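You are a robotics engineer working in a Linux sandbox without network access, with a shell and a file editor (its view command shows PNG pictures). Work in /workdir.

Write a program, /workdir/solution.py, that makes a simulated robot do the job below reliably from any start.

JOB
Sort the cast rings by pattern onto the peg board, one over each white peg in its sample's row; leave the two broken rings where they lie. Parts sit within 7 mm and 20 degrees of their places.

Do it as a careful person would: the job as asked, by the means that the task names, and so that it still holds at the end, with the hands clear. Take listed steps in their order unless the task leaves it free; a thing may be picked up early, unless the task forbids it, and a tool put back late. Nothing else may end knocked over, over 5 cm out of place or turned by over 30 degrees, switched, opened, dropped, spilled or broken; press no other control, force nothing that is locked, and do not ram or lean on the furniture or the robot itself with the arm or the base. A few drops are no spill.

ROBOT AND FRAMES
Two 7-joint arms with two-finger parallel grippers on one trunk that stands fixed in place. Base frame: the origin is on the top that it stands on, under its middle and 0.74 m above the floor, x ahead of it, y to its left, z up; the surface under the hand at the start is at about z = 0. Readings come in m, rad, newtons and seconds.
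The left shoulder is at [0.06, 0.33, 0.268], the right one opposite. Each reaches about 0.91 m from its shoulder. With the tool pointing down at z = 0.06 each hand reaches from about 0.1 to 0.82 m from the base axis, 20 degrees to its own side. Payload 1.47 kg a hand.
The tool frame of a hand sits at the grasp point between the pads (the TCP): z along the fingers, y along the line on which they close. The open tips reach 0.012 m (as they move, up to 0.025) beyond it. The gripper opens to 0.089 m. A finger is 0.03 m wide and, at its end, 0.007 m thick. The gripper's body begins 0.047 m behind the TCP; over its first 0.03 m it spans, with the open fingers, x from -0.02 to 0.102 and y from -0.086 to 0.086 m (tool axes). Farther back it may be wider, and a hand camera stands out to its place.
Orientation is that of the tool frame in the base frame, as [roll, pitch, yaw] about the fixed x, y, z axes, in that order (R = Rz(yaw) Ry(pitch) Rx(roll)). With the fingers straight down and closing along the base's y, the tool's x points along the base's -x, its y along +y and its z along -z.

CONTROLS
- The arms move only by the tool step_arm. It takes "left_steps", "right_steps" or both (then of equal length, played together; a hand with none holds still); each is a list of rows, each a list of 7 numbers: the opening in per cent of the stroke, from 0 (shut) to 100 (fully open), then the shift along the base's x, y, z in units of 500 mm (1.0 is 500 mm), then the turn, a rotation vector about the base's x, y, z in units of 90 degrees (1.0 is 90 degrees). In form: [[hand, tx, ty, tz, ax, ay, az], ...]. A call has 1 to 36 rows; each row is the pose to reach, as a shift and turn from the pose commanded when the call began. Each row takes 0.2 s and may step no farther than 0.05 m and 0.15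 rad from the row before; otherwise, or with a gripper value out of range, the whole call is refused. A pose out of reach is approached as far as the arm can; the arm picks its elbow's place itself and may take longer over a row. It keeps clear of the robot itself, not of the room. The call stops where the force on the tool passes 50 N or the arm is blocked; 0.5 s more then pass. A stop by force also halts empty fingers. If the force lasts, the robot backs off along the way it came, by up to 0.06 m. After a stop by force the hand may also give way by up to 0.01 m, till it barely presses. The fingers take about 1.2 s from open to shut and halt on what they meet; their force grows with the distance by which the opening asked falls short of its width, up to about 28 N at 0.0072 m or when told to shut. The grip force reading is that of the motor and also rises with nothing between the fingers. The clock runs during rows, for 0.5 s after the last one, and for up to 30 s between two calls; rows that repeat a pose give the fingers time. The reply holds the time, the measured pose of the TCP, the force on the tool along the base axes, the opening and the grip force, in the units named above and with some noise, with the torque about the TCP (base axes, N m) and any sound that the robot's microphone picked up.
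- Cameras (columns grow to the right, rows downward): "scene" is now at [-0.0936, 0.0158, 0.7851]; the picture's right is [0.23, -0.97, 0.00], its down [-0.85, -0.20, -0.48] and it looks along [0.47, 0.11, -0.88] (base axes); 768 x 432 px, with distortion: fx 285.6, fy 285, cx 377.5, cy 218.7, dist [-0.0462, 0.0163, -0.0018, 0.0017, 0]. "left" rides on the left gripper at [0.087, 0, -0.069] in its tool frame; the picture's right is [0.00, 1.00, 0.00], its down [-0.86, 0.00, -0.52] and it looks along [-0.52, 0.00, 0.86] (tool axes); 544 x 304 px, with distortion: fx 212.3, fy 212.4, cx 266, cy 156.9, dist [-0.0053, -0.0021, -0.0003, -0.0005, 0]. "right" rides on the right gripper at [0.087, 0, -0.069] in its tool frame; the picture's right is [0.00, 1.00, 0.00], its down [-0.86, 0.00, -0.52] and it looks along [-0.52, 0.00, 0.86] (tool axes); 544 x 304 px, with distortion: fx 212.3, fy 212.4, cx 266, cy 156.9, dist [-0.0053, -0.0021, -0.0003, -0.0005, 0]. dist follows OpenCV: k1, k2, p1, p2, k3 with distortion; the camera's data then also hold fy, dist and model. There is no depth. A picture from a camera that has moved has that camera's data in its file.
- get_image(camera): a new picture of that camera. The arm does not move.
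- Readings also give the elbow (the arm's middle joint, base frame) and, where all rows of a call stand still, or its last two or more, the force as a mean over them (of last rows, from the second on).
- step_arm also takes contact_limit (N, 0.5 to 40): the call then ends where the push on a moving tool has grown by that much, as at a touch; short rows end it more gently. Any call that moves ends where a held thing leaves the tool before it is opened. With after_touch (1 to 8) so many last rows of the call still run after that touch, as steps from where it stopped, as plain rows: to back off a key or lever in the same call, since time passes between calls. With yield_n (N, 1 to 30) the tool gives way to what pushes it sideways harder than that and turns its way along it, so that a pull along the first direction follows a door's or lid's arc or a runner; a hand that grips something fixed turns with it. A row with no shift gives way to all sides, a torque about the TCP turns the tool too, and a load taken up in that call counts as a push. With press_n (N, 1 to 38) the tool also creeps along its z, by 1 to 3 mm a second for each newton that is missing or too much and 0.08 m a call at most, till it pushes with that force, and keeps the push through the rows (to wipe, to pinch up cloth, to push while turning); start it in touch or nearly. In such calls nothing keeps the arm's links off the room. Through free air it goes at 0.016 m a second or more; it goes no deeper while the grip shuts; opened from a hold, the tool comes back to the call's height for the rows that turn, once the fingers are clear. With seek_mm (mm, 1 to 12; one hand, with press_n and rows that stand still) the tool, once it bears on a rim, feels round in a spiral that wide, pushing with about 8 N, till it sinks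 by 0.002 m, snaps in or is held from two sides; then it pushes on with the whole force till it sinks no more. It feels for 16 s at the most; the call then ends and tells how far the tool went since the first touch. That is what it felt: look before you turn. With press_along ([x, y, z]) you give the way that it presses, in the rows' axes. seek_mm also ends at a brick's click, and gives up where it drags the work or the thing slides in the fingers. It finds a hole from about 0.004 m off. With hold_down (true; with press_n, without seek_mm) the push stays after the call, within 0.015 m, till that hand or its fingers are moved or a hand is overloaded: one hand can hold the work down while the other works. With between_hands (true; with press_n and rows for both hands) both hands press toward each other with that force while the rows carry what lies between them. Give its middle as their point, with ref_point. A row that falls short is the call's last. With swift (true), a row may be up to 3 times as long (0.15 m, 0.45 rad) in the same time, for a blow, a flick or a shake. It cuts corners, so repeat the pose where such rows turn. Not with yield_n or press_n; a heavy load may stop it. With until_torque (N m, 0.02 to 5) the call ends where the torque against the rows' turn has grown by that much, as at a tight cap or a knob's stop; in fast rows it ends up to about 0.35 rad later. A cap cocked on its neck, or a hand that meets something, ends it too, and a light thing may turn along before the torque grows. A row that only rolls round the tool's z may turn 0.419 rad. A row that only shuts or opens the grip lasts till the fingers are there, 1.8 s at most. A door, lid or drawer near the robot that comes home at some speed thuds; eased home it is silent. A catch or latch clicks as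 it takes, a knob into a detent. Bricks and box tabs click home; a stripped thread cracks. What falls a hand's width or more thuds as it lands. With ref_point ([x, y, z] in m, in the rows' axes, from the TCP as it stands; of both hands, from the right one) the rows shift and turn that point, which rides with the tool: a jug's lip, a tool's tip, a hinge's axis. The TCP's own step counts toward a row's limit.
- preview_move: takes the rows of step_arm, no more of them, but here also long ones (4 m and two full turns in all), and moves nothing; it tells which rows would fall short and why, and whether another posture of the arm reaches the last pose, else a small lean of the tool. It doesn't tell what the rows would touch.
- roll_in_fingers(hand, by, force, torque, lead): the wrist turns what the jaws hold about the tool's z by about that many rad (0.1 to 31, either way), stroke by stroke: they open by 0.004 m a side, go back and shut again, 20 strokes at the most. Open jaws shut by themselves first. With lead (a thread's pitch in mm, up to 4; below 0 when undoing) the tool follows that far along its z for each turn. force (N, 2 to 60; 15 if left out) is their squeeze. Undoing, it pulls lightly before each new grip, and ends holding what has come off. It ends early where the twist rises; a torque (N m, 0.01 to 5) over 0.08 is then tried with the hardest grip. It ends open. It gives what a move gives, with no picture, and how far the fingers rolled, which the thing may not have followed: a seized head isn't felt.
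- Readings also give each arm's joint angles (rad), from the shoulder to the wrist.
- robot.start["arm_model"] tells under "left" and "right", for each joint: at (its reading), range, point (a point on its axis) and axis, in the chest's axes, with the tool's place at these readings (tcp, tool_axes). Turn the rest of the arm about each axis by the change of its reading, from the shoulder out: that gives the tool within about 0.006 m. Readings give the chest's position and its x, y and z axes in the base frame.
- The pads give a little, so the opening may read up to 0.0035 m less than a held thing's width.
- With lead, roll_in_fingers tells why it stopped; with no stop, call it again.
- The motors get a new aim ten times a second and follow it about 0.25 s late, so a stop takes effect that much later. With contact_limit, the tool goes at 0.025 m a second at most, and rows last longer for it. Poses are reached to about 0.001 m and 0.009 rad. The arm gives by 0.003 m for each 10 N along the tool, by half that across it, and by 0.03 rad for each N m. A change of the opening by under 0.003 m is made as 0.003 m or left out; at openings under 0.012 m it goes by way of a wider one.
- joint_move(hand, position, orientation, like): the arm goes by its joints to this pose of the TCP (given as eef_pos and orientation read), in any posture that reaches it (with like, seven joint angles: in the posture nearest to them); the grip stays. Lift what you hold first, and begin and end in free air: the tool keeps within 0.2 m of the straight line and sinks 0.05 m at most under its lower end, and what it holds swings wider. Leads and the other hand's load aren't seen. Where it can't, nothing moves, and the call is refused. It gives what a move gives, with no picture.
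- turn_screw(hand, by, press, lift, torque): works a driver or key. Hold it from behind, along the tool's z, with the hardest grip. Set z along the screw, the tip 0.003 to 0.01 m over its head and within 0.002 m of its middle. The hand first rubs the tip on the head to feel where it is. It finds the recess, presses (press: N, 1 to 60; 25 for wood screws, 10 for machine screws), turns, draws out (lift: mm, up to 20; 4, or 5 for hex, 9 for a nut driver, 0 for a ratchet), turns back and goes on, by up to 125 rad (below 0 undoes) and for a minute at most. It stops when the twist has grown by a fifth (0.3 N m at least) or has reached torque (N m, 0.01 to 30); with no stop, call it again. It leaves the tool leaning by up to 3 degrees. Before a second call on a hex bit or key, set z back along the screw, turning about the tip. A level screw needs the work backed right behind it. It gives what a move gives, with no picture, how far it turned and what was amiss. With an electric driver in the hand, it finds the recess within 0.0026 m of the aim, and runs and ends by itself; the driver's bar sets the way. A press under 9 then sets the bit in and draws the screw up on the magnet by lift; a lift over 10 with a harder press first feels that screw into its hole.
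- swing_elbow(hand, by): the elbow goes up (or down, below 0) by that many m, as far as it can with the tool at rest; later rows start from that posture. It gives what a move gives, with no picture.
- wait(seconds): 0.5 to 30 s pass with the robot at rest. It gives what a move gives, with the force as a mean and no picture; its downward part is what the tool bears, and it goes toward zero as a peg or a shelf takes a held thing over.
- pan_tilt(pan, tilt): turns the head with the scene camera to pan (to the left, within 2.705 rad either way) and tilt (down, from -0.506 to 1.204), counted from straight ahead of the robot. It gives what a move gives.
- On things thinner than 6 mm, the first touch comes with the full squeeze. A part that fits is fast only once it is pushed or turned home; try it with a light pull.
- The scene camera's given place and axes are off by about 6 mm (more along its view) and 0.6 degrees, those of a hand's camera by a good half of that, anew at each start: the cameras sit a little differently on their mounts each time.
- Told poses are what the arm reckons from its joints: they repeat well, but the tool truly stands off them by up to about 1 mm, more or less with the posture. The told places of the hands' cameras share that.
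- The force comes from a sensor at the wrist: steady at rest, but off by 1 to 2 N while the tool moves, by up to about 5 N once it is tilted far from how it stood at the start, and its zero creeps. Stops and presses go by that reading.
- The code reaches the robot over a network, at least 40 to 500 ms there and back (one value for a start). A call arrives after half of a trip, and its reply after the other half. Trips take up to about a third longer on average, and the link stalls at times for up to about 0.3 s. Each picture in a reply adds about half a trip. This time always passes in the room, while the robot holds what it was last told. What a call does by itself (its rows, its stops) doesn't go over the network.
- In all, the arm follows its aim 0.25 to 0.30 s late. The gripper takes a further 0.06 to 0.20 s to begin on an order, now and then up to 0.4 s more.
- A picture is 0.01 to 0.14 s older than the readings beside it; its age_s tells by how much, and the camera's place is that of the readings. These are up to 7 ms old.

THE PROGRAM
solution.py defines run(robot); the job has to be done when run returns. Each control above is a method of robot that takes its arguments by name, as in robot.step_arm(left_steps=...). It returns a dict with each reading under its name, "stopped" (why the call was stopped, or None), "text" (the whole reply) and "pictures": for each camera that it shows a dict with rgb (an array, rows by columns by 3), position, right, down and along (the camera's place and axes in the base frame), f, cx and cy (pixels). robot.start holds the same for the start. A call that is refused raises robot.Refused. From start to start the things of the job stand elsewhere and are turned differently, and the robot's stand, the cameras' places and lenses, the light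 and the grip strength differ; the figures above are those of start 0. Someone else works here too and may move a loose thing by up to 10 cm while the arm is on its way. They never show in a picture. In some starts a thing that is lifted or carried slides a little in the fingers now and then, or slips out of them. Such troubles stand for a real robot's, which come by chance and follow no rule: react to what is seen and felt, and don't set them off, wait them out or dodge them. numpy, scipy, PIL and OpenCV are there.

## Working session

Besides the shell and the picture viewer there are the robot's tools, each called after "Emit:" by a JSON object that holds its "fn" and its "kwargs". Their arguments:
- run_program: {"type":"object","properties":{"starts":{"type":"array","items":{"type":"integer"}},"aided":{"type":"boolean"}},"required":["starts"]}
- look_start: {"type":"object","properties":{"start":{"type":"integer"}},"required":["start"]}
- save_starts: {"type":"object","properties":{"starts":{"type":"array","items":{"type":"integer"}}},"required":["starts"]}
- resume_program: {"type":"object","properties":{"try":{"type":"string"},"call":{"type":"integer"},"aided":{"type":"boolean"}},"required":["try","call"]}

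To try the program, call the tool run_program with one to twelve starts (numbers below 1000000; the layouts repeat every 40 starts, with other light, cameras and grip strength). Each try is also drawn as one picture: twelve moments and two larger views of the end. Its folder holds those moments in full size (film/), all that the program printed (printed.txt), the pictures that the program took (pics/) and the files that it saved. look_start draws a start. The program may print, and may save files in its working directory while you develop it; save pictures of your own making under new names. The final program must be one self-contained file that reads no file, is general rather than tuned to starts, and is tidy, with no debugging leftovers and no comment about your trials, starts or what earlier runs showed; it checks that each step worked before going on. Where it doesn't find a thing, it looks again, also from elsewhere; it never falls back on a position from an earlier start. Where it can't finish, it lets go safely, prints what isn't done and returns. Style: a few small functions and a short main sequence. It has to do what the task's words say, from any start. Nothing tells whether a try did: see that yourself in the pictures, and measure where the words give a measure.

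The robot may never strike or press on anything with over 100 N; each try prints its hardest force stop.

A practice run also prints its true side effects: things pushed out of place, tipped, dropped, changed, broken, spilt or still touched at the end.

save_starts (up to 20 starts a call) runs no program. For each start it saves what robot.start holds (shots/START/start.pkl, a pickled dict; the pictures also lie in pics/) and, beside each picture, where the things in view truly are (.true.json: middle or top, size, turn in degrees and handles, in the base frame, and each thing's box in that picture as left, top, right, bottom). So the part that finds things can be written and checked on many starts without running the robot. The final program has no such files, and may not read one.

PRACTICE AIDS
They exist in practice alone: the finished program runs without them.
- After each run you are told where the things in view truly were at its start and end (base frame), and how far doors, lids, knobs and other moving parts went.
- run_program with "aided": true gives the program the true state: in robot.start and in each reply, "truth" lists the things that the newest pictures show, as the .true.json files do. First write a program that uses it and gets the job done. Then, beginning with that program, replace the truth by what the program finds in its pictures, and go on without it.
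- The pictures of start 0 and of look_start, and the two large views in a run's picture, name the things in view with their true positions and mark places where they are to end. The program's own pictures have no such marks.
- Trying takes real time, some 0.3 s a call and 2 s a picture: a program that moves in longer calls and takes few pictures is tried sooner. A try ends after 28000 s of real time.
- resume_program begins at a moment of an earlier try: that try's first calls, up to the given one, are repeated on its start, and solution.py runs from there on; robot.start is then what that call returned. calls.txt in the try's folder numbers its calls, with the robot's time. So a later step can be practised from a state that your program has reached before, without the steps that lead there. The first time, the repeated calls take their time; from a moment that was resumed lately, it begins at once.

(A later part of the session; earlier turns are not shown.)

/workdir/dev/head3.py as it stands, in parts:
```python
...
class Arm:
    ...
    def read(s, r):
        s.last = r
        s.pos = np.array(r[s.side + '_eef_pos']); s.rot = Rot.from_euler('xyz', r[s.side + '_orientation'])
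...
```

```bash
cd /workdir && ls -la . src dev runs && wc -l src/*.py && cat src/10_head.py src/20_view.py
```

```text
.:
total 60
drwxr-xr-x  8 agent agent  4096 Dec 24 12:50 .
drwxr-xr-x 22 root  root   4096 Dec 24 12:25 ..
drwxr-xr-x  2 agent agent  4096 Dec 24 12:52 dev
drwxr-xr-x  2 agent agent  4096 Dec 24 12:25 pics
drwxr-xr-x  8 agent agent  4096 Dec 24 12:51 runs
drwxr-xr-x 22 agent agent  4096 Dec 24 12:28 shots
-rw-r--r--  1 agent agent 26251 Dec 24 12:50 solution.py
drwxr-xr-x  2 agent agent  4096 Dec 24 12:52 src
drwxr-xr-x  3 agent agent  4096 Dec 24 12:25 start0

dev:
total 4444
drwxr-xr-x 2 agent agent    4096 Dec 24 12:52 .
drwxr-xr-x 8 agent agent    4096 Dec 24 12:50 ..
-rw-r--r-- 1 agent agent     824 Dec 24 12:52 a.py
-rw-r--r-- 1 agent agent     256 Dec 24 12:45 cal0r.npy
-rw-r--r-- 1 agent agent     657 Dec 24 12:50 collect1.py
-rw-r--r-- 1 agent agent    1728 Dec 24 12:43 geo.py
-rw-r--r-- 1 agent agent    1185 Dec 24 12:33 head.py
-rw-r--r-- 1 agent agent    1149 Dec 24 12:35 head2.py
-rw-r--r-- 1 agent agent    3149 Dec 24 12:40 head3.py
-rw-r--r-- 1 agent agent    2170 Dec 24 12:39 kin.py
-rw-r--r-- 1 agent agent     456 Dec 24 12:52 lib.py
-rw-r--r-- 1 agent agent     459 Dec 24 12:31 m.py
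-rw-r--r-- 1 agent agent  535333 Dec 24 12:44 v1.png
-rw-r--r-- 1 agent agent  891866 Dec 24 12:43 v2.png
-rw-r--r-- 1 agent agent 3071437 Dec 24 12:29 v3.png

runs:
total 32
drwxr-xr-x 8 agent agent 4096 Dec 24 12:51 .
drwxr-xr-x 8 agent agent 4096 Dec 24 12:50 ..
drwxr-xr-x 3 agent agent 4096 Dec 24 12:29 002_start1
drwxr-xr-x 4 agent agent 4096 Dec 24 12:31 003_start0
drwxr-xr-x 4 agent agent 4096 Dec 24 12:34 004_start0
drwxr-xr-x 4 agent agent 4096 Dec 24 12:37 005_start0
drwxr-xr-x 4 agent agent 4096 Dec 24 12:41 006_start0
drwxr-xr-x 4 agent agent 4096 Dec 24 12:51 007_start5

src:
total 44
drwxr-xr-x 2 agent agent  4096 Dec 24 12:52 .
drwxr-xr-x 8 agent agent  4096 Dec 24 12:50 ..
-rw-r--r-- 1 agent agent  1991 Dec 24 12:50 10_head.py
-rw-r--r-- 1 agent agent  8978 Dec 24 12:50 20_view.py
-rw-r--r-- 1 agent agent 10047 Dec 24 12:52 40_arm.py
-rw-r--r-- 1 agent agent  4541 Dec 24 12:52 50_world.py
   58 src/10_head.py
  184 src/20_view.py
  175 src/40_arm.py
  107 src/50_world.py
  524 total
"""Sort the cast rings by pattern onto the peg board.

Lengths are in metres and angles in radians, in the base frame, unless a name says mm.
A tool pose is (position, rotation matrix); its heading is where the camera side points.
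"""
import itertools
from dataclasses import dataclass, field

import cv2
import numpy as np
from scipy import ndimage
from scipy.optimize import least_squares, linear_sum_assignment, minimize
from scipy.spatial.distance import cdist
from scipy.spatial.transform import Rotation

UP = np.array([0.0, 0.0, 1.0])

# The board, in its own axes: x away from the robot, y towards the samples.
KINDS = ("band", "signet", "ribbed", "oval")        # its rows from far to near, as on the card
PEGS = np.array([[(0.048 * (1.5 - row), 0.043 * (2 - col)) for col in range(5)] for row in range(4)])
SAMPLES = PEGS[:, 0] + (0, 0.045)
BOARD_MIDDLE, BOARD_HALF = np.array([0, 0.042]), np.array([0.101, 0.153])
BOARD_TOP, PEG_HEIGHT, PEG_RADIUS = 0.012, 0.018, 0.007

# The hand, in tool axes.
TIP = 0.025                                         # reach of the nearly shut fingers
CAMERA = np.array([0.087, 0.0, -0.069])
CAMERA_AXES = np.array([[0, 1, 0], [-0.856, 0, -0.517], [-0.517, 0, 0.856]])
OPEN, LOOSE, SHUT = 45, 36, 0                       # openings in per cent


class Trouble(Exception):
    """A step did not work out."""


def turn(angle):
    return Rotation.from_euler("z", angle).as_matrix()


def wrap(angle):
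    return (angle + np.pi) % (2 * np.pi) - np.pi


def pointing(heading, lean=0.0):
    """The tool pointing down; a positive lean lowers the camera side."""
    heading, lean = np.broadcast_arrays(heading, lean)
    return Rotation.from_euler("xyz", np.stack([np.full(lean.shape, np.pi), lean, heading], -1)).as_matrix()


def lattice(xs, ys, z):
    x, y = np.meshgrid(xs, ys, indexing="ij")
    return np.stack([x, y, np.full(x.shape, z)], -1)


def disc(radius):
    return cv2.getStructuringElement(cv2.MORPH_ELLIPSE, (2 * radius + 1,) * 2)


# ---------------------------------------------------------------- pictures

class View:
    """A picture with its camera; mount (shift, turn) corrects the camera's given place."""

    def __init__(self, picture, mount=np.zeros(6), hand=True):
        self.picture = picture
        self.rgb = picture["rgb"].astype(np.float32)
        self.usable = np.ones(self.rgb.shape[:2], np.float32)
        if hand:
            self.usable[int(picture["cy"]) + 15:] = 0     # the fingers fill the lower part
        self.remount(mount)

    def remount(self, mount):
        axes = np.array([self.picture[k] for k in ("right", "down", "along")])
        self.place = self.picture["position"] + mount[:3] @ axes
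        self.axes = Rotation.from_rotvec(mount[3:]).as_matrix() @ axes
        return self

    def project(self, points):
        p = self.picture
        k1, k2, p1, p2, _ = p["dist"]
        local = (points - self.place) @ self.axes.T
        x, y = (np.clip(local[..., i] / np.maximum(local[..., 2], 1e-3), -2, 2) for i in (0, 1))
        r2 = x * x + y * y
        gain = 1 + k1 * r2 + k2 * r2 * r2 + 2 * p1 * y + 2 * p2 * x
        return np.stack([p["f"] * (x * gain + p2 * r2) + p["cx"], p["fy"] * (y * gain + p1 * r2) + p["cy"]], -1)

    def sample(self, image, points):
        """The image's values where these points appear; 0 outside the picture."""
        pixels = self.project(points).astype(np.float32)
        values = cv2.remap(image, pixels.reshape(-1, pixels.shape[-2], 2), None, cv2.INTER_LINEAR)
        return values.reshape(pixels.shape[:-1] + image.shape[2:])

    def sees(self, points):
        return self.sample(self.usable, points) > 0.99

    def green(self):
        """1 where the picture shows the green top."""
        r, g, b = cv2.split(cv2.GaussianBlur(self.rgb, (0, 0), 0.8) + 2)
        return ((g > 1.45 * r) & (g > 1.02 * b)).astype(np.float32)


def blobs(mask, points):
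    """Middle and extents (short, long) of each patch of a mask laid over a lattice of points."""
    step = np.linalg.norm(points[0, 0] - points[0, 1])
    labels, _ = ndimage.label(mask, np.ones((3, 3)))
    for number, box in enumerate(ndimage.find_objects(labels), 1):
        inside = labels[box] == number
        sides = cv2.minAreaRect(np.argwhere(inside))[1]
        yield points[box][inside].mean(0), (np.sort(sides) + 1) * step


# ---------------------------------------------------------------- the board

@dataclass
class Board:
    pose: np.ndarray                                # x, y, turn

    def at(self, spots, height=0.0):
        spots = np.asarray(spots, float)
        flat = spots @ turn(self.pose[2])[:2, :2].T + self.pose[:2]
        return np.concatenate([flat, np.full(flat.shape[:-1] + (1,), BOARD_TOP + height)], -1)

    def outside(self, points):
        """How far points lie beyond the board's edge; below 0 over the board."""
        local = (points[..., :2] - self.pose[:2]) @ turn(self.pose[2])[:2, :2]
        return (np.abs(local - BOARD_MIDDLE) - BOARD_HALF).max(-1)


def spot_board(view):
    """The board's rough place, from its red samples and white pegs in the scene picture."""
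    points = lattice(np.arange(0.1, 0.7, 0.002), np.arange(-0.45, 0.45, 0.002), BOARD_TOP + 0.01)
    r, g, b = cv2.split(view.sample(view.rgb, points))
    red = np.clip((r - np.maximum(g, b)) / (r + 20), 0, None)
    dots = ndimage.gaussian_filter(red, 2)
    peaks = points[(dots == ndimage.maximum_filter(dots, 11)) & (dots > 0.15)][:, :2]
    best = None
    for far, near in itertools.permutations(peaks, 2):
        angle = np.arctan2(*(far - near)[::-1])
        if abs(np.linalg.norm(far - near) - 0.144) > 0.012 or abs(angle) > np.pi / 3:
            continue
        board = Board(np.array([*(far + near) / 2 - turn(angle)[:2, :2] @ SAMPLES.mean(0), angle]))
        misfit = cdist(board.at(SAMPLES)[:, :2], peaks).min(1).max()
        pegs, gaps = (view.sample(view.rgb[..., 0], board.at(PEGS - shift, 0.01)).mean() for shift in (0, (0, 0.02)))
        if misfit < 0.008 and (best is None or pegs / gaps > best[0]):
            best = pegs / gaps, board
    return best[1] if best and best[0] > 1.1 else None


def peg_marks(view, board):
    """(row, column, pixel) of the middle of each peg that shows near its expected place."""
    marks = []
    for row, col in np.ndindex(PEGS.shape[:2]):
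        span = np.arange(-0.024, 0.0241, 0.0004)
        points = lattice(span, span, 0) + board.at(PEGS[row, col], 0.0085)
        patch = view.sample(view.rgb[..., 0], points)
        dark, light = np.percentile(patch, (25, 95))
        if light < 1.4 * dark:
            continue
        solid = cv2.morphologyEx((patch > dark + 0.3 * (light - dark)).astype(np.uint8), cv2.MORPH_OPEN, disc(9))
        for middle, (short, long) in blobs(solid, points):
            around = lattice([-0.011, 0.011], [-0.011, 0.011], 0) + middle
            if 0.012 < short < 0.019 and long < 0.034 and view.sees(around).all() \
                    and np.linalg.norm(middle - points[60, 60]) < 0.012:
                marks.append((row, col, view.project(middle)))
    return marks


def fit_board(views, board, mount, calibrate):
    """Refine the board's place on its pegs and, if asked, the camera's mount along with it."""
    guess = np.concatenate([board.pose, mount if calibrate else []])
    for _ in range(2):
        marks = [peg_marks(view, board) for view in views]
        if sum(len(m) >= 6 for m in marks) < min(len(views), 3):
            raise Trouble("too few pegs are in sight")

        def errors(x):
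            found = []
            for view, seen in zip(views, marks):
                view.remount(x[3:] if calibrate else mount)
                pixels = view.project(Board(x[:3]).at(PEGS, 0.0085))
                found += [pixels[row, col] - pixel for row, col, pixel in seen]
            return np.ravel(found)

        guess = least_squares(errors, guess, loss="soft_l1", f_scale=0.5, x_scale=0.001).x
        misfit, board = np.median(np.abs(errors(guess))), Board(guess[:3])
    if misfit > 1.0:
        raise Trouble("the pegs do not fit the board's pattern")
    print("DBG board", board.pose, "mount", guess[3:] * 1000, "misfit", misfit, [len(m) for m in marks])
    return board, guess[3:] if calibrate else mount


# ---------------------------------------------------------------- the room

CELL = 0.005
FLOOR = lattice(np.arange(-0.2, 0.95, CELL), np.arange(-0.8, 0.8, CELL), 0.0)
MAST = ((0, 0, 0), (0, 0, 0.07), 0.06), ((0.06, 0, 0.1), (-0.03, 0, 0.1), 0.035), ((0, 0, 0.1), (-0.1, 0, 0.7), 0.03)


def beads(start, end, radius):
    """A rod as a row of spheres (x, y, z, radius)."""
    count = int(np.linalg.norm(np.subtract(end, start)) / max(radius * 0.7, 0.006)) + 2
    return np.linspace((*start, radius), (*end, radius), count)


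def map_room(views, board):
    """Distances to the walls, the leaning cards and whatever else covers the green top."""
    green = np.any([view.sample(view.green() * view.usable, FLOOR) > 0.5 for view in views], 0)
    seen = np.any([view.sees(FLOOR) for view in views], 0)
    free = cv2.morphologyEx(green.astype(np.uint8), cv2.MORPH_OPEN, disc(1))
    free = cv2.morphologyEx(free | (board.outside(FLOOR) < 0.015), cv2.MORPH_CLOSE, disc(4)) > 0
    x, y = FLOOR[..., 0], FLOOR[..., 1]
    back, left = x[free.sum(1) >= 6, 0].max(), y[0, free[x[:, 0] > 0.1].sum(0) >= 6].max()
    parts, _ = ndimage.label(~free & (x > board.pose[0]))
    cards = parts == parts[-1, FLOOR.shape[1] // 2]
    height = np.where(cards, np.minimum(0.01 + np.cumsum(cards, 0) * CELL * np.sqrt(3), 0.27), 0.0)
    height[~free & ~cards & seen & (x > 0.2)] = 0.055
    height[(x > back) | (y > left)] = np.inf
    print("DBG walls", back, left)
    return ndimage.distance_transform_edt(np.arange(0, 0.4, CELL) >= height[..., None], CELL).astype(np.float32)


def find_specks(view, board):
    """Places of ring-sized pale things on the green top."""
    points = lattice(np.arange(-0.05, 0.8, 0.001), np.arange(-0.6, 0.6, 0.001), 0.005)
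    offset = points - view.place
    near = np.hypot(offset[..., 0], offset[..., 1]) < 1.5 * view.place[2]
    green, (r, g, _) = view.green(), cv2.split(cv2.GaussianBlur(view.rgb, (0, 0), 0.7))
    if green.mean() < 0.02:
        return []
    level = np.median(g[green > 0])
    pale = view.sample((r - g * np.median((r / (g + 1))[green > 0])) / level, points) > 0.13
    pale = cv2.morphologyEx((pale & (board.outside(points) > 0.003)).astype(np.uint8), cv2.MORPH_CLOSE, disc(3))
    found = []
    for middle, (short, long) in blobs(ndimage.binary_fill_holes(pale), points):
        around = middle + 0.022 * np.array([turn(a)[0] for a in np.arange(0, 6.28, 0.4)])
        if short > 0.009 and 0.017 < long < 0.042 and view.sees(around).all() \
                and view.sample(green, around).mean() > 0.55 \
                and np.hypot(*(middle - view.place)[:2]) < 1.5 * view.place[2]:
            found.append(middle)
    return found
```

```bash
cd /workdir && cat src/40_arm.py src/50_world.py dev/collect1.py dev/lib.py dev/geo.py dev/m.py
```

```text
# ---------------------------------------------------------------- the arms

# Rods (link, from, to, radius) that wrap the right arm standing upright, measured from its shoulder.
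ARM_RODS = (
    (0, (0, 0, 0), (0, 0.09, 0), 0.055),
    (1, (0, 0.09, 0), (0, 0.09, 0.08), 0.055), (1, (0, 0.09, 0.08), (0, 0, 0.18), 0.055),
    (2, (0, 0, 0.2), (0.052, 0, 0.293), 0.058), (2, (0.052, 0, 0.293), (0.052, -0.06, 0.293), 0.06),
    (3, (0.052, -0.06, 0.293), (-0.025, -0.06, 0.35), 0.06), (3, (-0.025, -0.06, 0.35), (-0.025, 0, 0.44), 0.058),
    (4, (-0.025, 0, 0.44), (-0.025, 0, 0.52), 0.056), (4, (-0.025, 0, 0.52), (-0.025, -0.055, 0.635), 0.05),
    (5, (-0.025, 0, 0.635), (-0.101, 0, 0.635), 0.055), (5, (-0.101, 0, 0.635), (-0.101, 0, 0.73), 0.052))
# Rods (from, to, radius) that wrap the half open hand, in tool axes; mirrored in y.
HAND_RODS = (
    ((0.011, 0.024, 0.021), (-0.011, 0.024, 0.021), 0.005), ((0.01, 0.025, 0.015), (0.01, 0.027, -0.02), 0.007),
    ((-0.01, 0.025, 0.015), (-0.01, 0.027, -0.02), 0.007), ((0, 0.035, -0.028), (0, 0.06, -0.06), 0.023),
    ((0, 0.025, -0.075), (0, 0.02, -0.1), 0.034), ((0, 0, -0.11), (0, 0, -0.15), 0.048),
    (CAMERA, CAMERA, 0.028), (CAMERA, (0.03, 0, -0.13), 0.018))


class Arm:
    """One arm with its elbow kept upright: kinematics, clearance and moves."""

    def __init__(self, robot, side, world):
        self.robot, self.side, self.world = robot, side, world
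        self.mirror = -1 if side == "left" else 1
        self.mount = np.zeros(6)
        self.opening = 100
        model = robot.start["arm_model"][side]
        self.limits = np.array(model["range"])
        self.pivots = np.array(model["point"]) + robot.start["chest position"]
        self.axles = np.array(model["axis"]) / np.linalg.norm(model["axis"], axis=1, keepdims=True)
        turns, shifts = (m[0] for m in self.links(-np.array([model["at"]])))
        self.pivots = np.einsum("lij,lj->li", turns, self.pivots) + shifts
        self.axles = np.einsum("lij,lj->li", turns, self.axles)
        self.tcp = turns[6] @ (np.array(model["tcp"]) + robot.start["chest position"]) + shifts[6]
        self.tool = turns[6] @ np.array(model["tool_axes"]).T
        self.base = self.pivots[0] * (1, 1, 0)
        flip = np.array([1, self.mirror, 1])
        rods = [(link, beads(self.pivots[0] + a * flip, self.pivots[0] + b * flip, r)) for link, a, b, r in ARM_RODS]
        rods += [(6, beads(*(self.tcp + self.tool @ np.multiply(end, (1, s, 1)) for end in (a, b)), r))
                 for a, b, r in HAND_RODS for s in (-1, 1)]
        self.bead_link = np.concatenate([[link] * len(b) for link, b in rods])
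        self.beads = np.vstack([b for _, b in rods])
        self.note(robot.start, settled=False)

    def links(self, postures):
        """Each link's turn and shift away from the upright posture."""
        rotation, shift, turns, shifts = np.eye(3), np.zeros(3), [], []
        for pivot, axle, angles in zip(self.pivots, self.axles, postures.T):
            step = Rotation.from_rotvec(angles[:, None] * axle).as_matrix()
            shift = shift + (rotation @ (pivot - step @ pivot)[..., None])[..., 0]
            rotation = rotation @ step
            turns.append(rotation)
            shifts.append(shift)
        return np.stack(turns, 1), np.stack(shifts, 1)

    def pose_of(self, posture):
        turns, shifts = self.links(posture[None])
        return turns[0, 6] @ self.tcp + shifts[0, 6], turns[0, 6] @ self.tool

    def solve(self, positions, rotations):
        """Postures for these tool poses, and which of them are in reach."""
        wrist = positions - 0.2 * rotations[:, :, 2] - self.base
        bearing = np.arctan2(wrist[:, 1], wrist[:, 0])
        postures = np.tile([0, 0, 0, 2.4, 0, 0.8, 0], (len(positions), 1))
        postures[:, 0] = self.mirror * bearing
        postures[:, 6] = self.mirror * wrap(bearing - np.arctan2(rotations[:, 1, 0], rotations[:, 0, 0]))
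        moving = [0, 1, 3, 4, 5, 6]
        for _ in range(10):
            turns, shifts = self.links(postures)
            tcp = turns[:, 6] @ self.tcp + shifts[:, 6]
            twist = Rotation.from_matrix(rotations @ (turns[:, 6] @ self.tool).transpose(0, 2, 1)).as_rotvec()
            error = np.hstack([positions - tcp, twist])
            axles = np.einsum("nlij,lj->nli", turns, self.axles)
            levers = tcp[:, None] - np.einsum("nlij,lj->nli", turns, self.pivots) - shifts
            slopes = np.concatenate([np.cross(axles, levers), axles], 2)[:, moving]
            step = np.linalg.solve(slopes @ slopes.transpose(0, 2, 1) + 1e-6 * np.eye(6), slopes @ error[..., None])[..., 0]
            postures[:, moving] += step / np.maximum(1, np.abs(step).max(1, keepdims=True) / 0.5)
        postures[:, 6] = wrap(postures[:, 6])
        within = (postures > self.limits[:, 0] + 0.08) & (postures < self.limits[:, 1] - 0.08)
        return postures, within.all(1) & (np.abs(error).max(1) < 1e-3) & (postures[:, 5] > 0.2)

    def spheres(self, postures):
        turns, shifts = self.links(postures)
        return np.einsum("nbij,bj->nbi", turns[:, self.bead_link], self.beads[:, :3]) + shifts[:, self.bead_link]

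    def clearance(self, postures, spare=None):
        """The least gap, in each posture, to the room, the robot itself and all rings but the spared one."""
        middles, radii = self.spheres(postures), self.beads[:, 3]
        outer, inner = self.bead_link >= 5, self.bead_link <= 1
        gaps = self.world.gaps(middles, self, spare) - radii
        own = np.linalg.norm(middles[:, outer, None] - middles[:, None, inner], axis=3) - radii[outer, None] - radii[inner]
        return np.minimum(gaps.min(1), own.min((1, 2)) - 0.015)

    def feasible(self, positions, rotations, spare=None):
        postures, good = self.solve(positions, rotations)
        if good.any():
            good[good] = self.clearance(postures[good], spare) > 0
        return postures, good

    def route(self, goal):
        """The shortest chain of clear straight joint moves to a posture, or None."""
        lifted = [self.pose_of(q) for q in (self.posture, goal)]
        spots = [(p + 0.05 * UP, r) for p, r in lifted]
        spots += [(self.base + turn(self.mirror * a) @ (0.32, 0, 0.13), pointing(self.mirror * a)) for a in (0, 0.5, 1)]
        stops, good = self.solve(*map(np.array, zip(*spots)))
        stops = [np.append(stop[:6], end[6]) for stop in stops[good] for end in (self.posture, goal)]
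        chains = [[self.posture, *via, goal] for n in range(4) for via in itertools.permutations(stops, n)]
        least, known = min(0, *self.clearance(np.array([self.posture, goal]))) - 0.002, {}

        def clear(a, b):
            if (id(a), id(b)) not in known:
                way = np.linspace(a, b, int(np.abs(b - a).max() / 0.04) + 3)
                known[id(a), id(b)] = self.clearance(way).min() > least
            return known[id(a), id(b)]

        chains.sort(key=lambda chain: np.abs(np.diff(chain, axis=0)).max(1).sum() + len(chain))
        return next((chain[1:] for chain in chains if all(map(clear, chain, chain[1:]))), None)

    def note(self, reply, settled=True):
        self.measured = np.array(reply[f"{self.side}_eef_pos"])
        self.posture = np.array(reply[f"{self.side}_joint angles"])
        self.width = reply[f"{self.side}_grip_width"]
        if not settled:
            self.position = self.measured
            self.rotation = Rotation.from_euler("xyz", reply[f"{self.side}_orientation"]).as_matrix()

    def swing(self, posture, pose):
        try:
            reply = self.robot.joint_move(hand=self.side, position=pose[0].tolist(), like=posture.tolist(),
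                                          orientation=Rotation.from_matrix(pose[1]).as_euler("xyz").tolist())
        except self.robot.Refused as refusal:
            raise Trouble(f"a move was refused: {refusal}") from None
        self.position, self.rotation = pose
        self.note(reply, settled=not reply["stopped"])
        if reply["stopped"]:
            raise Trouble(reply["stopped"])

    def travel(self, position, rotation):
        """Go to a pose through free air."""
        goal, good = self.solve(position[None], rotation[None])
        way = self.route(goal[0]) if good[0] else None
        if way is None:
            raise Trouble("there is no clear way")
        for posture in way[:-1]:
            self.swing(posture, self.pose_of(posture))
        self.swing(goal[0], (position, rotation))

    def rows(self, position, rotation, stride):
        shift = position - self.position
        twist = Rotation.from_matrix(rotation @ self.rotation.T).as_rotvec()
        count = int(np.clip(max(np.linalg.norm(shift) / stride, np.linalg.norm(twist) / 0.1), 0, 35)) + 1
        rows = [[self.opening, *shift / 0.5 * k, *twist / (np.pi / 2) * k] for k in np.linspace(0, 1, count + 1)[1:]]
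        return {f"{self.side}_steps": np.array(rows).tolist()}

    def slide(self, position, rotation=None, touch=None):
        """Go straight to a pose; with touch (N), stop at a contact and tell whether there was one."""
        rotation = self.rotation if rotation is None else rotation
        guard = {"contact_limit": touch} if touch else {}
        reply = self.robot.step_arm(**self.rows(position, rotation, 0.003 if touch else 0.02), **guard)
        self.position, self.rotation = position, rotation
        short = np.linalg.norm(reply[f"{self.side}_eef_pos"] - position) > 0.004
        self.note(reply, settled=not (reply["stopped"] or short))
        touched = bool(touch) and "force on the tool" in (reply["stopped"] or "")
        if (reply["stopped"] or short) and not touched:
            raise Trouble(reply["stopped"] or "the hand fell short")
        return touched

    def grip(self, opening):
        self.opening = opening
        self.note(self.robot.step_arm(**{f"{self.side}_steps": [[opening, 0, 0, 0, 0, 0, 0]] * 2}))

    def look(self):
        return View(self.robot.get_image(camera=self.side)["pictures"][self.side], self.mount)


# ---------------------------------------------------------------- the workplace

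class World:
    """What is known of the room, the board and the rings, and the two arms that work there."""

    def __init__(self, robot):
        self.robot = robot
        self.room = self.board = None
        self.rings = []
        self.arms = [Arm(robot, side, self) for side in ("left", "right")]

    def gaps(self, points, arm, spare=None):
        """Distance from each point to the nearest thing other than this arm and the spared ring."""
        cells = (points - FLOOR[0, 0]) / CELL
        gaps = ndimage.map_coordinates(self.room, np.moveaxis(cells, -1, 0), order=1, mode="nearest") - CELL / 2
        gaps = np.minimum(gaps, np.maximum(self.board.outside(points), points[..., 2] - BOARD_TOP))
        gaps = np.minimum(gaps, points[..., 2])
        other = self.other(arm)
        spheres = [np.column_stack([other.spheres(other.posture[None])[0], other.beads[:, 3] + 0.02])]
        spheres += [beads(*rod) for rod in MAST] + [beads(a.base, a.base + 0.15 * UP, 0.052) for a in self.arms]
        pegs = self.board.at(np.vstack([*PEGS, SAMPLES]), PEG_HEIGHT - PEG_RADIUS)
        spheres.append(np.column_stack([pegs, np.full(len(pegs), PEG_RADIUS + 0.001)]))
        spheres += [(*ring.place + 0.007 * UP, 0.0135) for ring in self.rings if ring is not spare]
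        spheres = np.vstack(spheres)
        return np.minimum(gaps, (cdist(points.reshape(-1, 3), spheres[:, :3]) - spheres[:, 3]).min(1).reshape(gaps.shape))

    def other(self, arm):
        return self.arms[arm is self.arms[0]]

    def arms_for(self, place):
        return sorted(self.arms, key=lambda arm: np.linalg.norm(arm.base - place))

    def engage(self, arm):
        """Make room for this arm by sending the other one to its rest."""
        other = self.other(arm)
        position, rotation = rest_pose(other)
        if np.linalg.norm(other.position - position) > 0.01:
            other.travel(position, rotation)


def rest_pose(arm):
    return arm.base + (0.32, 0, 0.2), pointing(arm.mirror * -2.0)


def visit(arm, poses):
    """Pictures from those of the poses (position, heading) that the arm can take."""
    arm.world.engage(arm)
    views = []
    for position, heading in poses:
        position, rotation = np.array(position, float), pointing(heading)
        if arm.feasible(position[None], rotation[None])[1][0]:
            arm.travel(position, rotation)
            views.append(arm.look())
        else:
            print("DBG skip view", arm.side, position, heading)
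    return views


def scene_view(world, pan=0.0):
    world.robot.pan_tilt(pan=pan, tilt=1.1)
    return View(world.robot.get_image(camera="scene")["pictures"]["scene"], hand=False)


def sight_board(world):
    for pan in (0.0, 0.3, -0.3):
        view = scene_view(world, pan)
        board = spot_board(view)
        if board:
            world.board = board
            return view
    raise Trouble("the board is not in sight")


def board_views(arm, headings):
    """Pictures of the pegs from several sides."""
    board = arm.world.board
    spots = [(board.at((0, 0), 0.15) - turn(h) @ (0.0, 0, 0) - (0.02, 0, 0), h) for h in board.pose[2] + np.array(headings)]
    return visit(arm, spots)


def survey_views(arm):
    """Pictures that cover this arm's side of the top."""
    side = -arm.mirror
    spots = [((0.42, 0.27, 0.2), np.pi / 2), ((0.5, 0.27, 0.22), np.pi * 0.9), ((0.36, 0.22, 0.2), np.pi),
             ((0.3, 0.26, 0.16), 0), ((0.2, 0.1, 0.18), 0), ((0.3, 0.2, 0.18), -np.pi / 2), ((0.3, 0.1, 0.18), np.pi / 2)]
    return visit(arm, [((x, side * y, z), side * heading) for (x, y, z), heading in spots])


def prepare(world):
    """Clear the view, find the board, calibrate the hand cameras on it and map the room."""
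    pictures = world.robot.start["pictures"]
    views = [View(picture, hand=name != "scene") for name, picture in pictures.items()]
    for arm in world.arms:
        arm.grip(OPEN)
        position, rotation = rest_pose(arm)
        arm.swing(arm.solve(position[None], rotation[None])[0][0], (position, rotation))
    views.append(sight_board(world))
    world.room = map_room(views, world.board)
    views = []
    for arm in world.arms:
        shots = board_views(arm, -arm.mirror * np.array([np.pi, -np.pi / 2, 0, np.pi / 2]))
        world.board, arm.mount = fit_board(shots, world.board, arm.mount, calibrate=True)
        views += shots + survey_views(arm)
    world.room = map_room(views, world.board)
    return views


def run(robot):
    import pickle, time
    np.set_printoptions(precision=4, suppress=True, linewidth=200)
    w = World(robot)
    views = prepare(w)
    pickle.dump(([v.picture for v in views], [(v.place, v.axes) for v in views], w.board.pose, [a.mount for a in w.arms]), open('survey.pkl', 'wb'))
    for arm in w.arms:
        w.engage(arm)
        for spot in (w.board.at((-0.048, 0.17)), w.board.at((-0.13, 0.05)) * (1, 1, 0)):
            arm.travel(spot + 0.08 * UP, pointing(np.pi))
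            arm.slide(spot + 0.035 * UP)
            print(arm.slide(spot + 0.015 * UP, touch=2.5), arm.measured, arm.width)
            arm.slide(spot + 0.08 * UP)
import glob, pickle, json, sys, time, types, os
sys.path.insert(0,'/workdir/dev')
import numpy as np, cv2
np.set_printoptions(precision=3,suppress=True,linewidth=200)
S=types.ModuleType('S'); sys.modules['S']=S
exec(compile(''.join(open(f).read() for f in sorted(glob.glob('/workdir/src/*.py'))),'all_src','exec'),S.__dict__)
from geo import load
def mock(i):
    return types.SimpleNamespace(start=pickle.load(open(f'/workdir/shots/{i}/start.pkl','rb')))
import numpy as np, cv2, json, pickle
def load(path):
    c=json.load(open(path.replace('.png','.json'))); c={k:(np.array(v) if isinstance(v,list) else v) for k,v in c.items()}
    c['rgb']=cv2.imread(path)[...,::-1].copy(); return c
def proj(c,P):
    P=np.asarray(P,float); d=P-c['position']
    z=d@c['along']; x=d@c['right']/z; y=d@c['down']/z
    k1,k2,p1,p2,k3=c['dist']; r2=x*x+y*y; f=1+k1*r2+k2*r2*r2
    xd=x*f+2*p1*x*y+p2*(r2+2*x*x); yd=y*f+p1*(r2+2*y*y)+2*p2*x*y
    uv=np.stack([c['f']*xd+c['cx'],c['fy']*yd+c['cy']],-1); uv[z<=0]=-1e4
    return uv
def ray(c,uv):
    K=np.array([[c['f'],0,c['cx']],[0,c['fy'],c['cy']],[0,0,1]])
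    n=cv2.undistortPoints(np.array(uv,float).reshape(-1,1,2),K,np.array(c['dist'],float)).reshape(-1,2)
    return n[:,:1]*c['right']+n[:,1:]*c['down']+c['along']
def onz(c,uv,z=0):
    d=ray(c,uv); return c['position']+d*((z-c['position'][2])/d[:,2:])
def tri(obs):
    A=np.zeros((3,3));b=np.zeros(3)
    for c,uv in obs:
        d=ray(c,uv)[0]; d/=np.linalg.norm(d); M=np.eye(3)-np.outer(d,d); A+=M; b+=M@c['position']
    return np.linalg.solve(A,b)
def ortho(c,x0,x1,y0,y1,res,z=0):
    X,Y=np.meshgrid(np.arange(x1,x0,-res),np.arange(y1,y0,-res),indexing='ij')
    uv=proj(c,np.stack([X,Y,X*0+z],-1)).astype(np.float32)
    return cv2.remap(c['rgb'],uv[...,0],uv[...,1],cv2.INTER_CUBIC)
from scipy.spatial.transform import Rotation as Rot
from scipy.ndimage import map_coordinates
def corr(c,e):
    A=np.array([c['right'],c['down'],c['along']]); B=Rot.from_rotvec(e[3:6]).as_matrix()@A
    return dict(c,position=c['position']+e[:3]@A,right=B[0],down=B[1],along=B[2])
def samp(img,uv,order=1): return map_coordinates(img,[uv[...,1],uv[...,0]],order=order,cval=0,prefilter=False)
import sys,glob,cv2,numpy as np
def mont(files,out,cols=3,flip=True,s=1):
    ims=[cv2.imread(f) for f in files]
    ims=[cv2.resize(i[::-1,::-1] if flip else i,None,fx=s,fy=s,interpolation=cv2.INTER_CUBIC) for i in ims]
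    while len(ims)%cols: ims.append(ims[0]*0)
    cv2.imwrite(out,np.vstack([np.hstack(ims[r:r+cols]) for r in range(0,len(ims),cols)]))
if __name__=='__main__':
    mont(sys.argv[4:],sys.argv[1],int(sys.argv[2]),True,float(sys.argv[3]))
```

```bash
cd /workdir && cat src/*.py dev/collect1.py > solution.py && python -c "import ast;ast.parse(open('solution.py').read())" && echo ok
```

```text
ok
```

Emit:
{"fn": "run_program", "kwargs": {"starts": [5]}}

```text
start 5: the program crashed; ended at 102 s after 48 calls; force stops 0; side effects: peg board is still touched; picture: runs/008_start5/film.png
truly, at the start (base frame, m): cast band ring middle [0.487, 0.314, 0.003], turned -51.0 degrees; cast band ring middle [0.162, 0.265, 0.003], turned 102.0 degrees; cast band ring middle [0.161, 0.178, 0.003], turned 39.0 degrees; cast band ring middle [0.409, 0.182, 0.003], turned 14.0 degrees; cast band ring middle [0.517, 0.205, 0.003], turned -53.0 degrees; cast signet ring middle [0.177, 0.12, 0.003], turned -143.0 degrees; cast signet ring middle [0.452, -0.405, 0.003], turned 76.0 degrees; cast signet ring middle [0.276, -0.398, 0.003], turned -23.0 degrees; cast signet ring middle [0.452, -0.327, 0.003], turned -70.0 degrees; cast signet ring middle [0.296, 0.129, 0.003], turned -122.0 degrees; cast ribbed ring middle [0.349, -0.262, 0.004], turned 130.0 degrees; cast ribbed ring middle [0.411, 0.133, 0.004], turned -132.0 degrees; cast ribbed ring middle [0.225, -0.304, 0.004], turned -165.0 degrees; cast ribbed ring middle [0.376, -0.322, 0.004], turned -43.0 degrees; cast oval ring middle [0.148, -0.255, 0.006], turned -101.0 degrees; cast oval ring middle [0.433, -0.252, 0.006], turned 167.0 degrees
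truly, at the end (base frame, m): cast band ring middle [0.162, 0.265, 0.003], turned 102.0 degrees; cast band ring middle [0.161, 0.178, 0.003], turned 39.0 degrees; cast band ring middle [0.409, 0.182, 0.003], turned 14.0 degrees; cast band ring middle [0.517, 0.205, 0.003], turned -53.0 degrees; cast signet ring middle [0.177, 0.12, 0.003], turned -143.0 degrees; cast signet ring middle [0.452, -0.405, 0.003], turned 76.0 degrees; cast signet ring middle [0.276, -0.398, 0.003], turned -23.0 degrees; cast signet ring middle [0.452, -0.327, 0.003], turned -70.0 degrees; cast signet ring middle [0.296, 0.129, 0.003], turned -122.0 degrees; cast ribbed ring middle [0.174, 0.072, 0.004], turned 16.0 degrees; cast ribbed ring middle [0.349, -0.262, 0.004], turned 130.0 degrees; cast ribbed ring middle [0.411, 0.133, 0.004], turned -132.0 degrees; cast ribbed ring middle [0.225, -0.304, 0.004], turned -165.0 degrees; cast ribbed ring middle [0.376, -0.322, 0.004], turned -43.0 degrees; cast oval ring middle [0.148, -0.255, 0.006], turned -101.0 degrees; cast oval ring middle [0.433, -0.252, 0.006], turned 167.0 degrees
DBG walls 0.6850000000000007 0.485000000000001
DBG board [ 0.3309 -0.1002  0.1646] mount [-13.9858   1.9568  -2.5409  -2.409  -86.5632 139.7791] misfit 0.1184557720551851 [15, 16, 15, 15]
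DBG skip view left [0.3  0.26 0.16] 0
DBG skip view left [0.2  0.1  0.18] 0
DBG skip view left [0.3  0.2  0.18] -1.5707963267948966
DBG board [ 0.3295 -0.096   0.3012] mount [ -22.5151    2.8601    9.2652   -8.5112 -154.1382  260.0955] misfit 0.1345855834832932 [12, 12, 13, 13]
DBG walls 0.7450000000000008 0.5000000000000011
Traceback (most recent call last):
  File "solution.py", line 535, in run
    arm.slide(spot + 0.035 * UP)
    ~~~~~~~~~^^^^^^^^^^^^^^^^^^^
  File "solution.py", line 407, in slide
    raise Trouble(reply["stopped"] or "the hand fell short")
<run_path>.Trouble: the hand fell short
```

```bash
cd /workdir && ls runs/008_start5 runs/008_start5/pics && cat runs/008_start5/calls.txt | cut -c1-200 | head -60; python dev/m.py dev/v1.png 3 1 $(ls runs/008_start5/pics/*_left.png runs/008_start5/pics/*_right.png | sort | head -21)
```

```text
runs/008_start5:
calls.txt
film
film.png
pics
printed.txt
solution.py
survey.pkl

runs/008_start5/pics:
000_left.json
000_left.png
000_right.json
000_right.png
000_scene.json
000_scene.png
008_scene.json
008_scene.png
011_left.json
011_left.png
013_left.json
013_left.png
016_left.json
016_left.png
018_left.json
018_left.png
021_left.json
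021_left.png
023_left.json
023_left.png
026_left.json
026_left.png
029_left.json
029_left.png
033_right.json
033_right.png
035_right.json
035_right.png
038_right.json
038_right.png
040_right.json
040_right.png
043_right.json
043_right.png
045_right.json
045_right.png
048_right.json
048_right.png
050_right.json
050_right.png
053_right.json
053_right.png
055_right.json
055_right.png
058_right.json
058_right.png
1 1.8 s step_arm
2 7.7 s joint_move
3 9.5 s step_arm
4 15.2 s joint_move
5 16.3 s pan_tilt
6 16.3 s get_image
7 22.9 s joint_move
8 22.9 s get_image
9 25.5 s joint_move
10 25.6 s get_image
11 28.1 s joint_move
12 28.2 s get_image
13 30.8 s joint_move
14 30.8 s get_image
15 33.2 s joint_move
16 33.2 s get_image
17 35.4 s joint_move
18 35.5 s get_image
19 42.8 s joint_move
20 42.9 s get_image
21 49.4 s joint_move
22 49.5 s get_image
23 51.1 s joint_move
24 57.0 s joint_move
25 57.1 s get_image
26 59.6 s joint_move
27 59.7 s get_image
28 62.2 s joint_move
29 62.3 s get_image
30 64.9 s joint_move
31 64.9 s get_image
32 67.7 s joint_move
33 67.8 s get_image
34 70.7 s joint_move
35 70.8 s get_image
36 78.1 s joint_move
37 78.1 s get_image
38 82.4 s joint_move
39 82.4 s get_image
40 84.1 s joint_move
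41 84.1 s get_image
42 87.3 s joint_move
43 87.3 s get_image
44 91.9 s joint_move
45 92.0 s get_image
46 95.5 s joint_move
47 100.9 s joint_move
48 102.1 s step_arm
```

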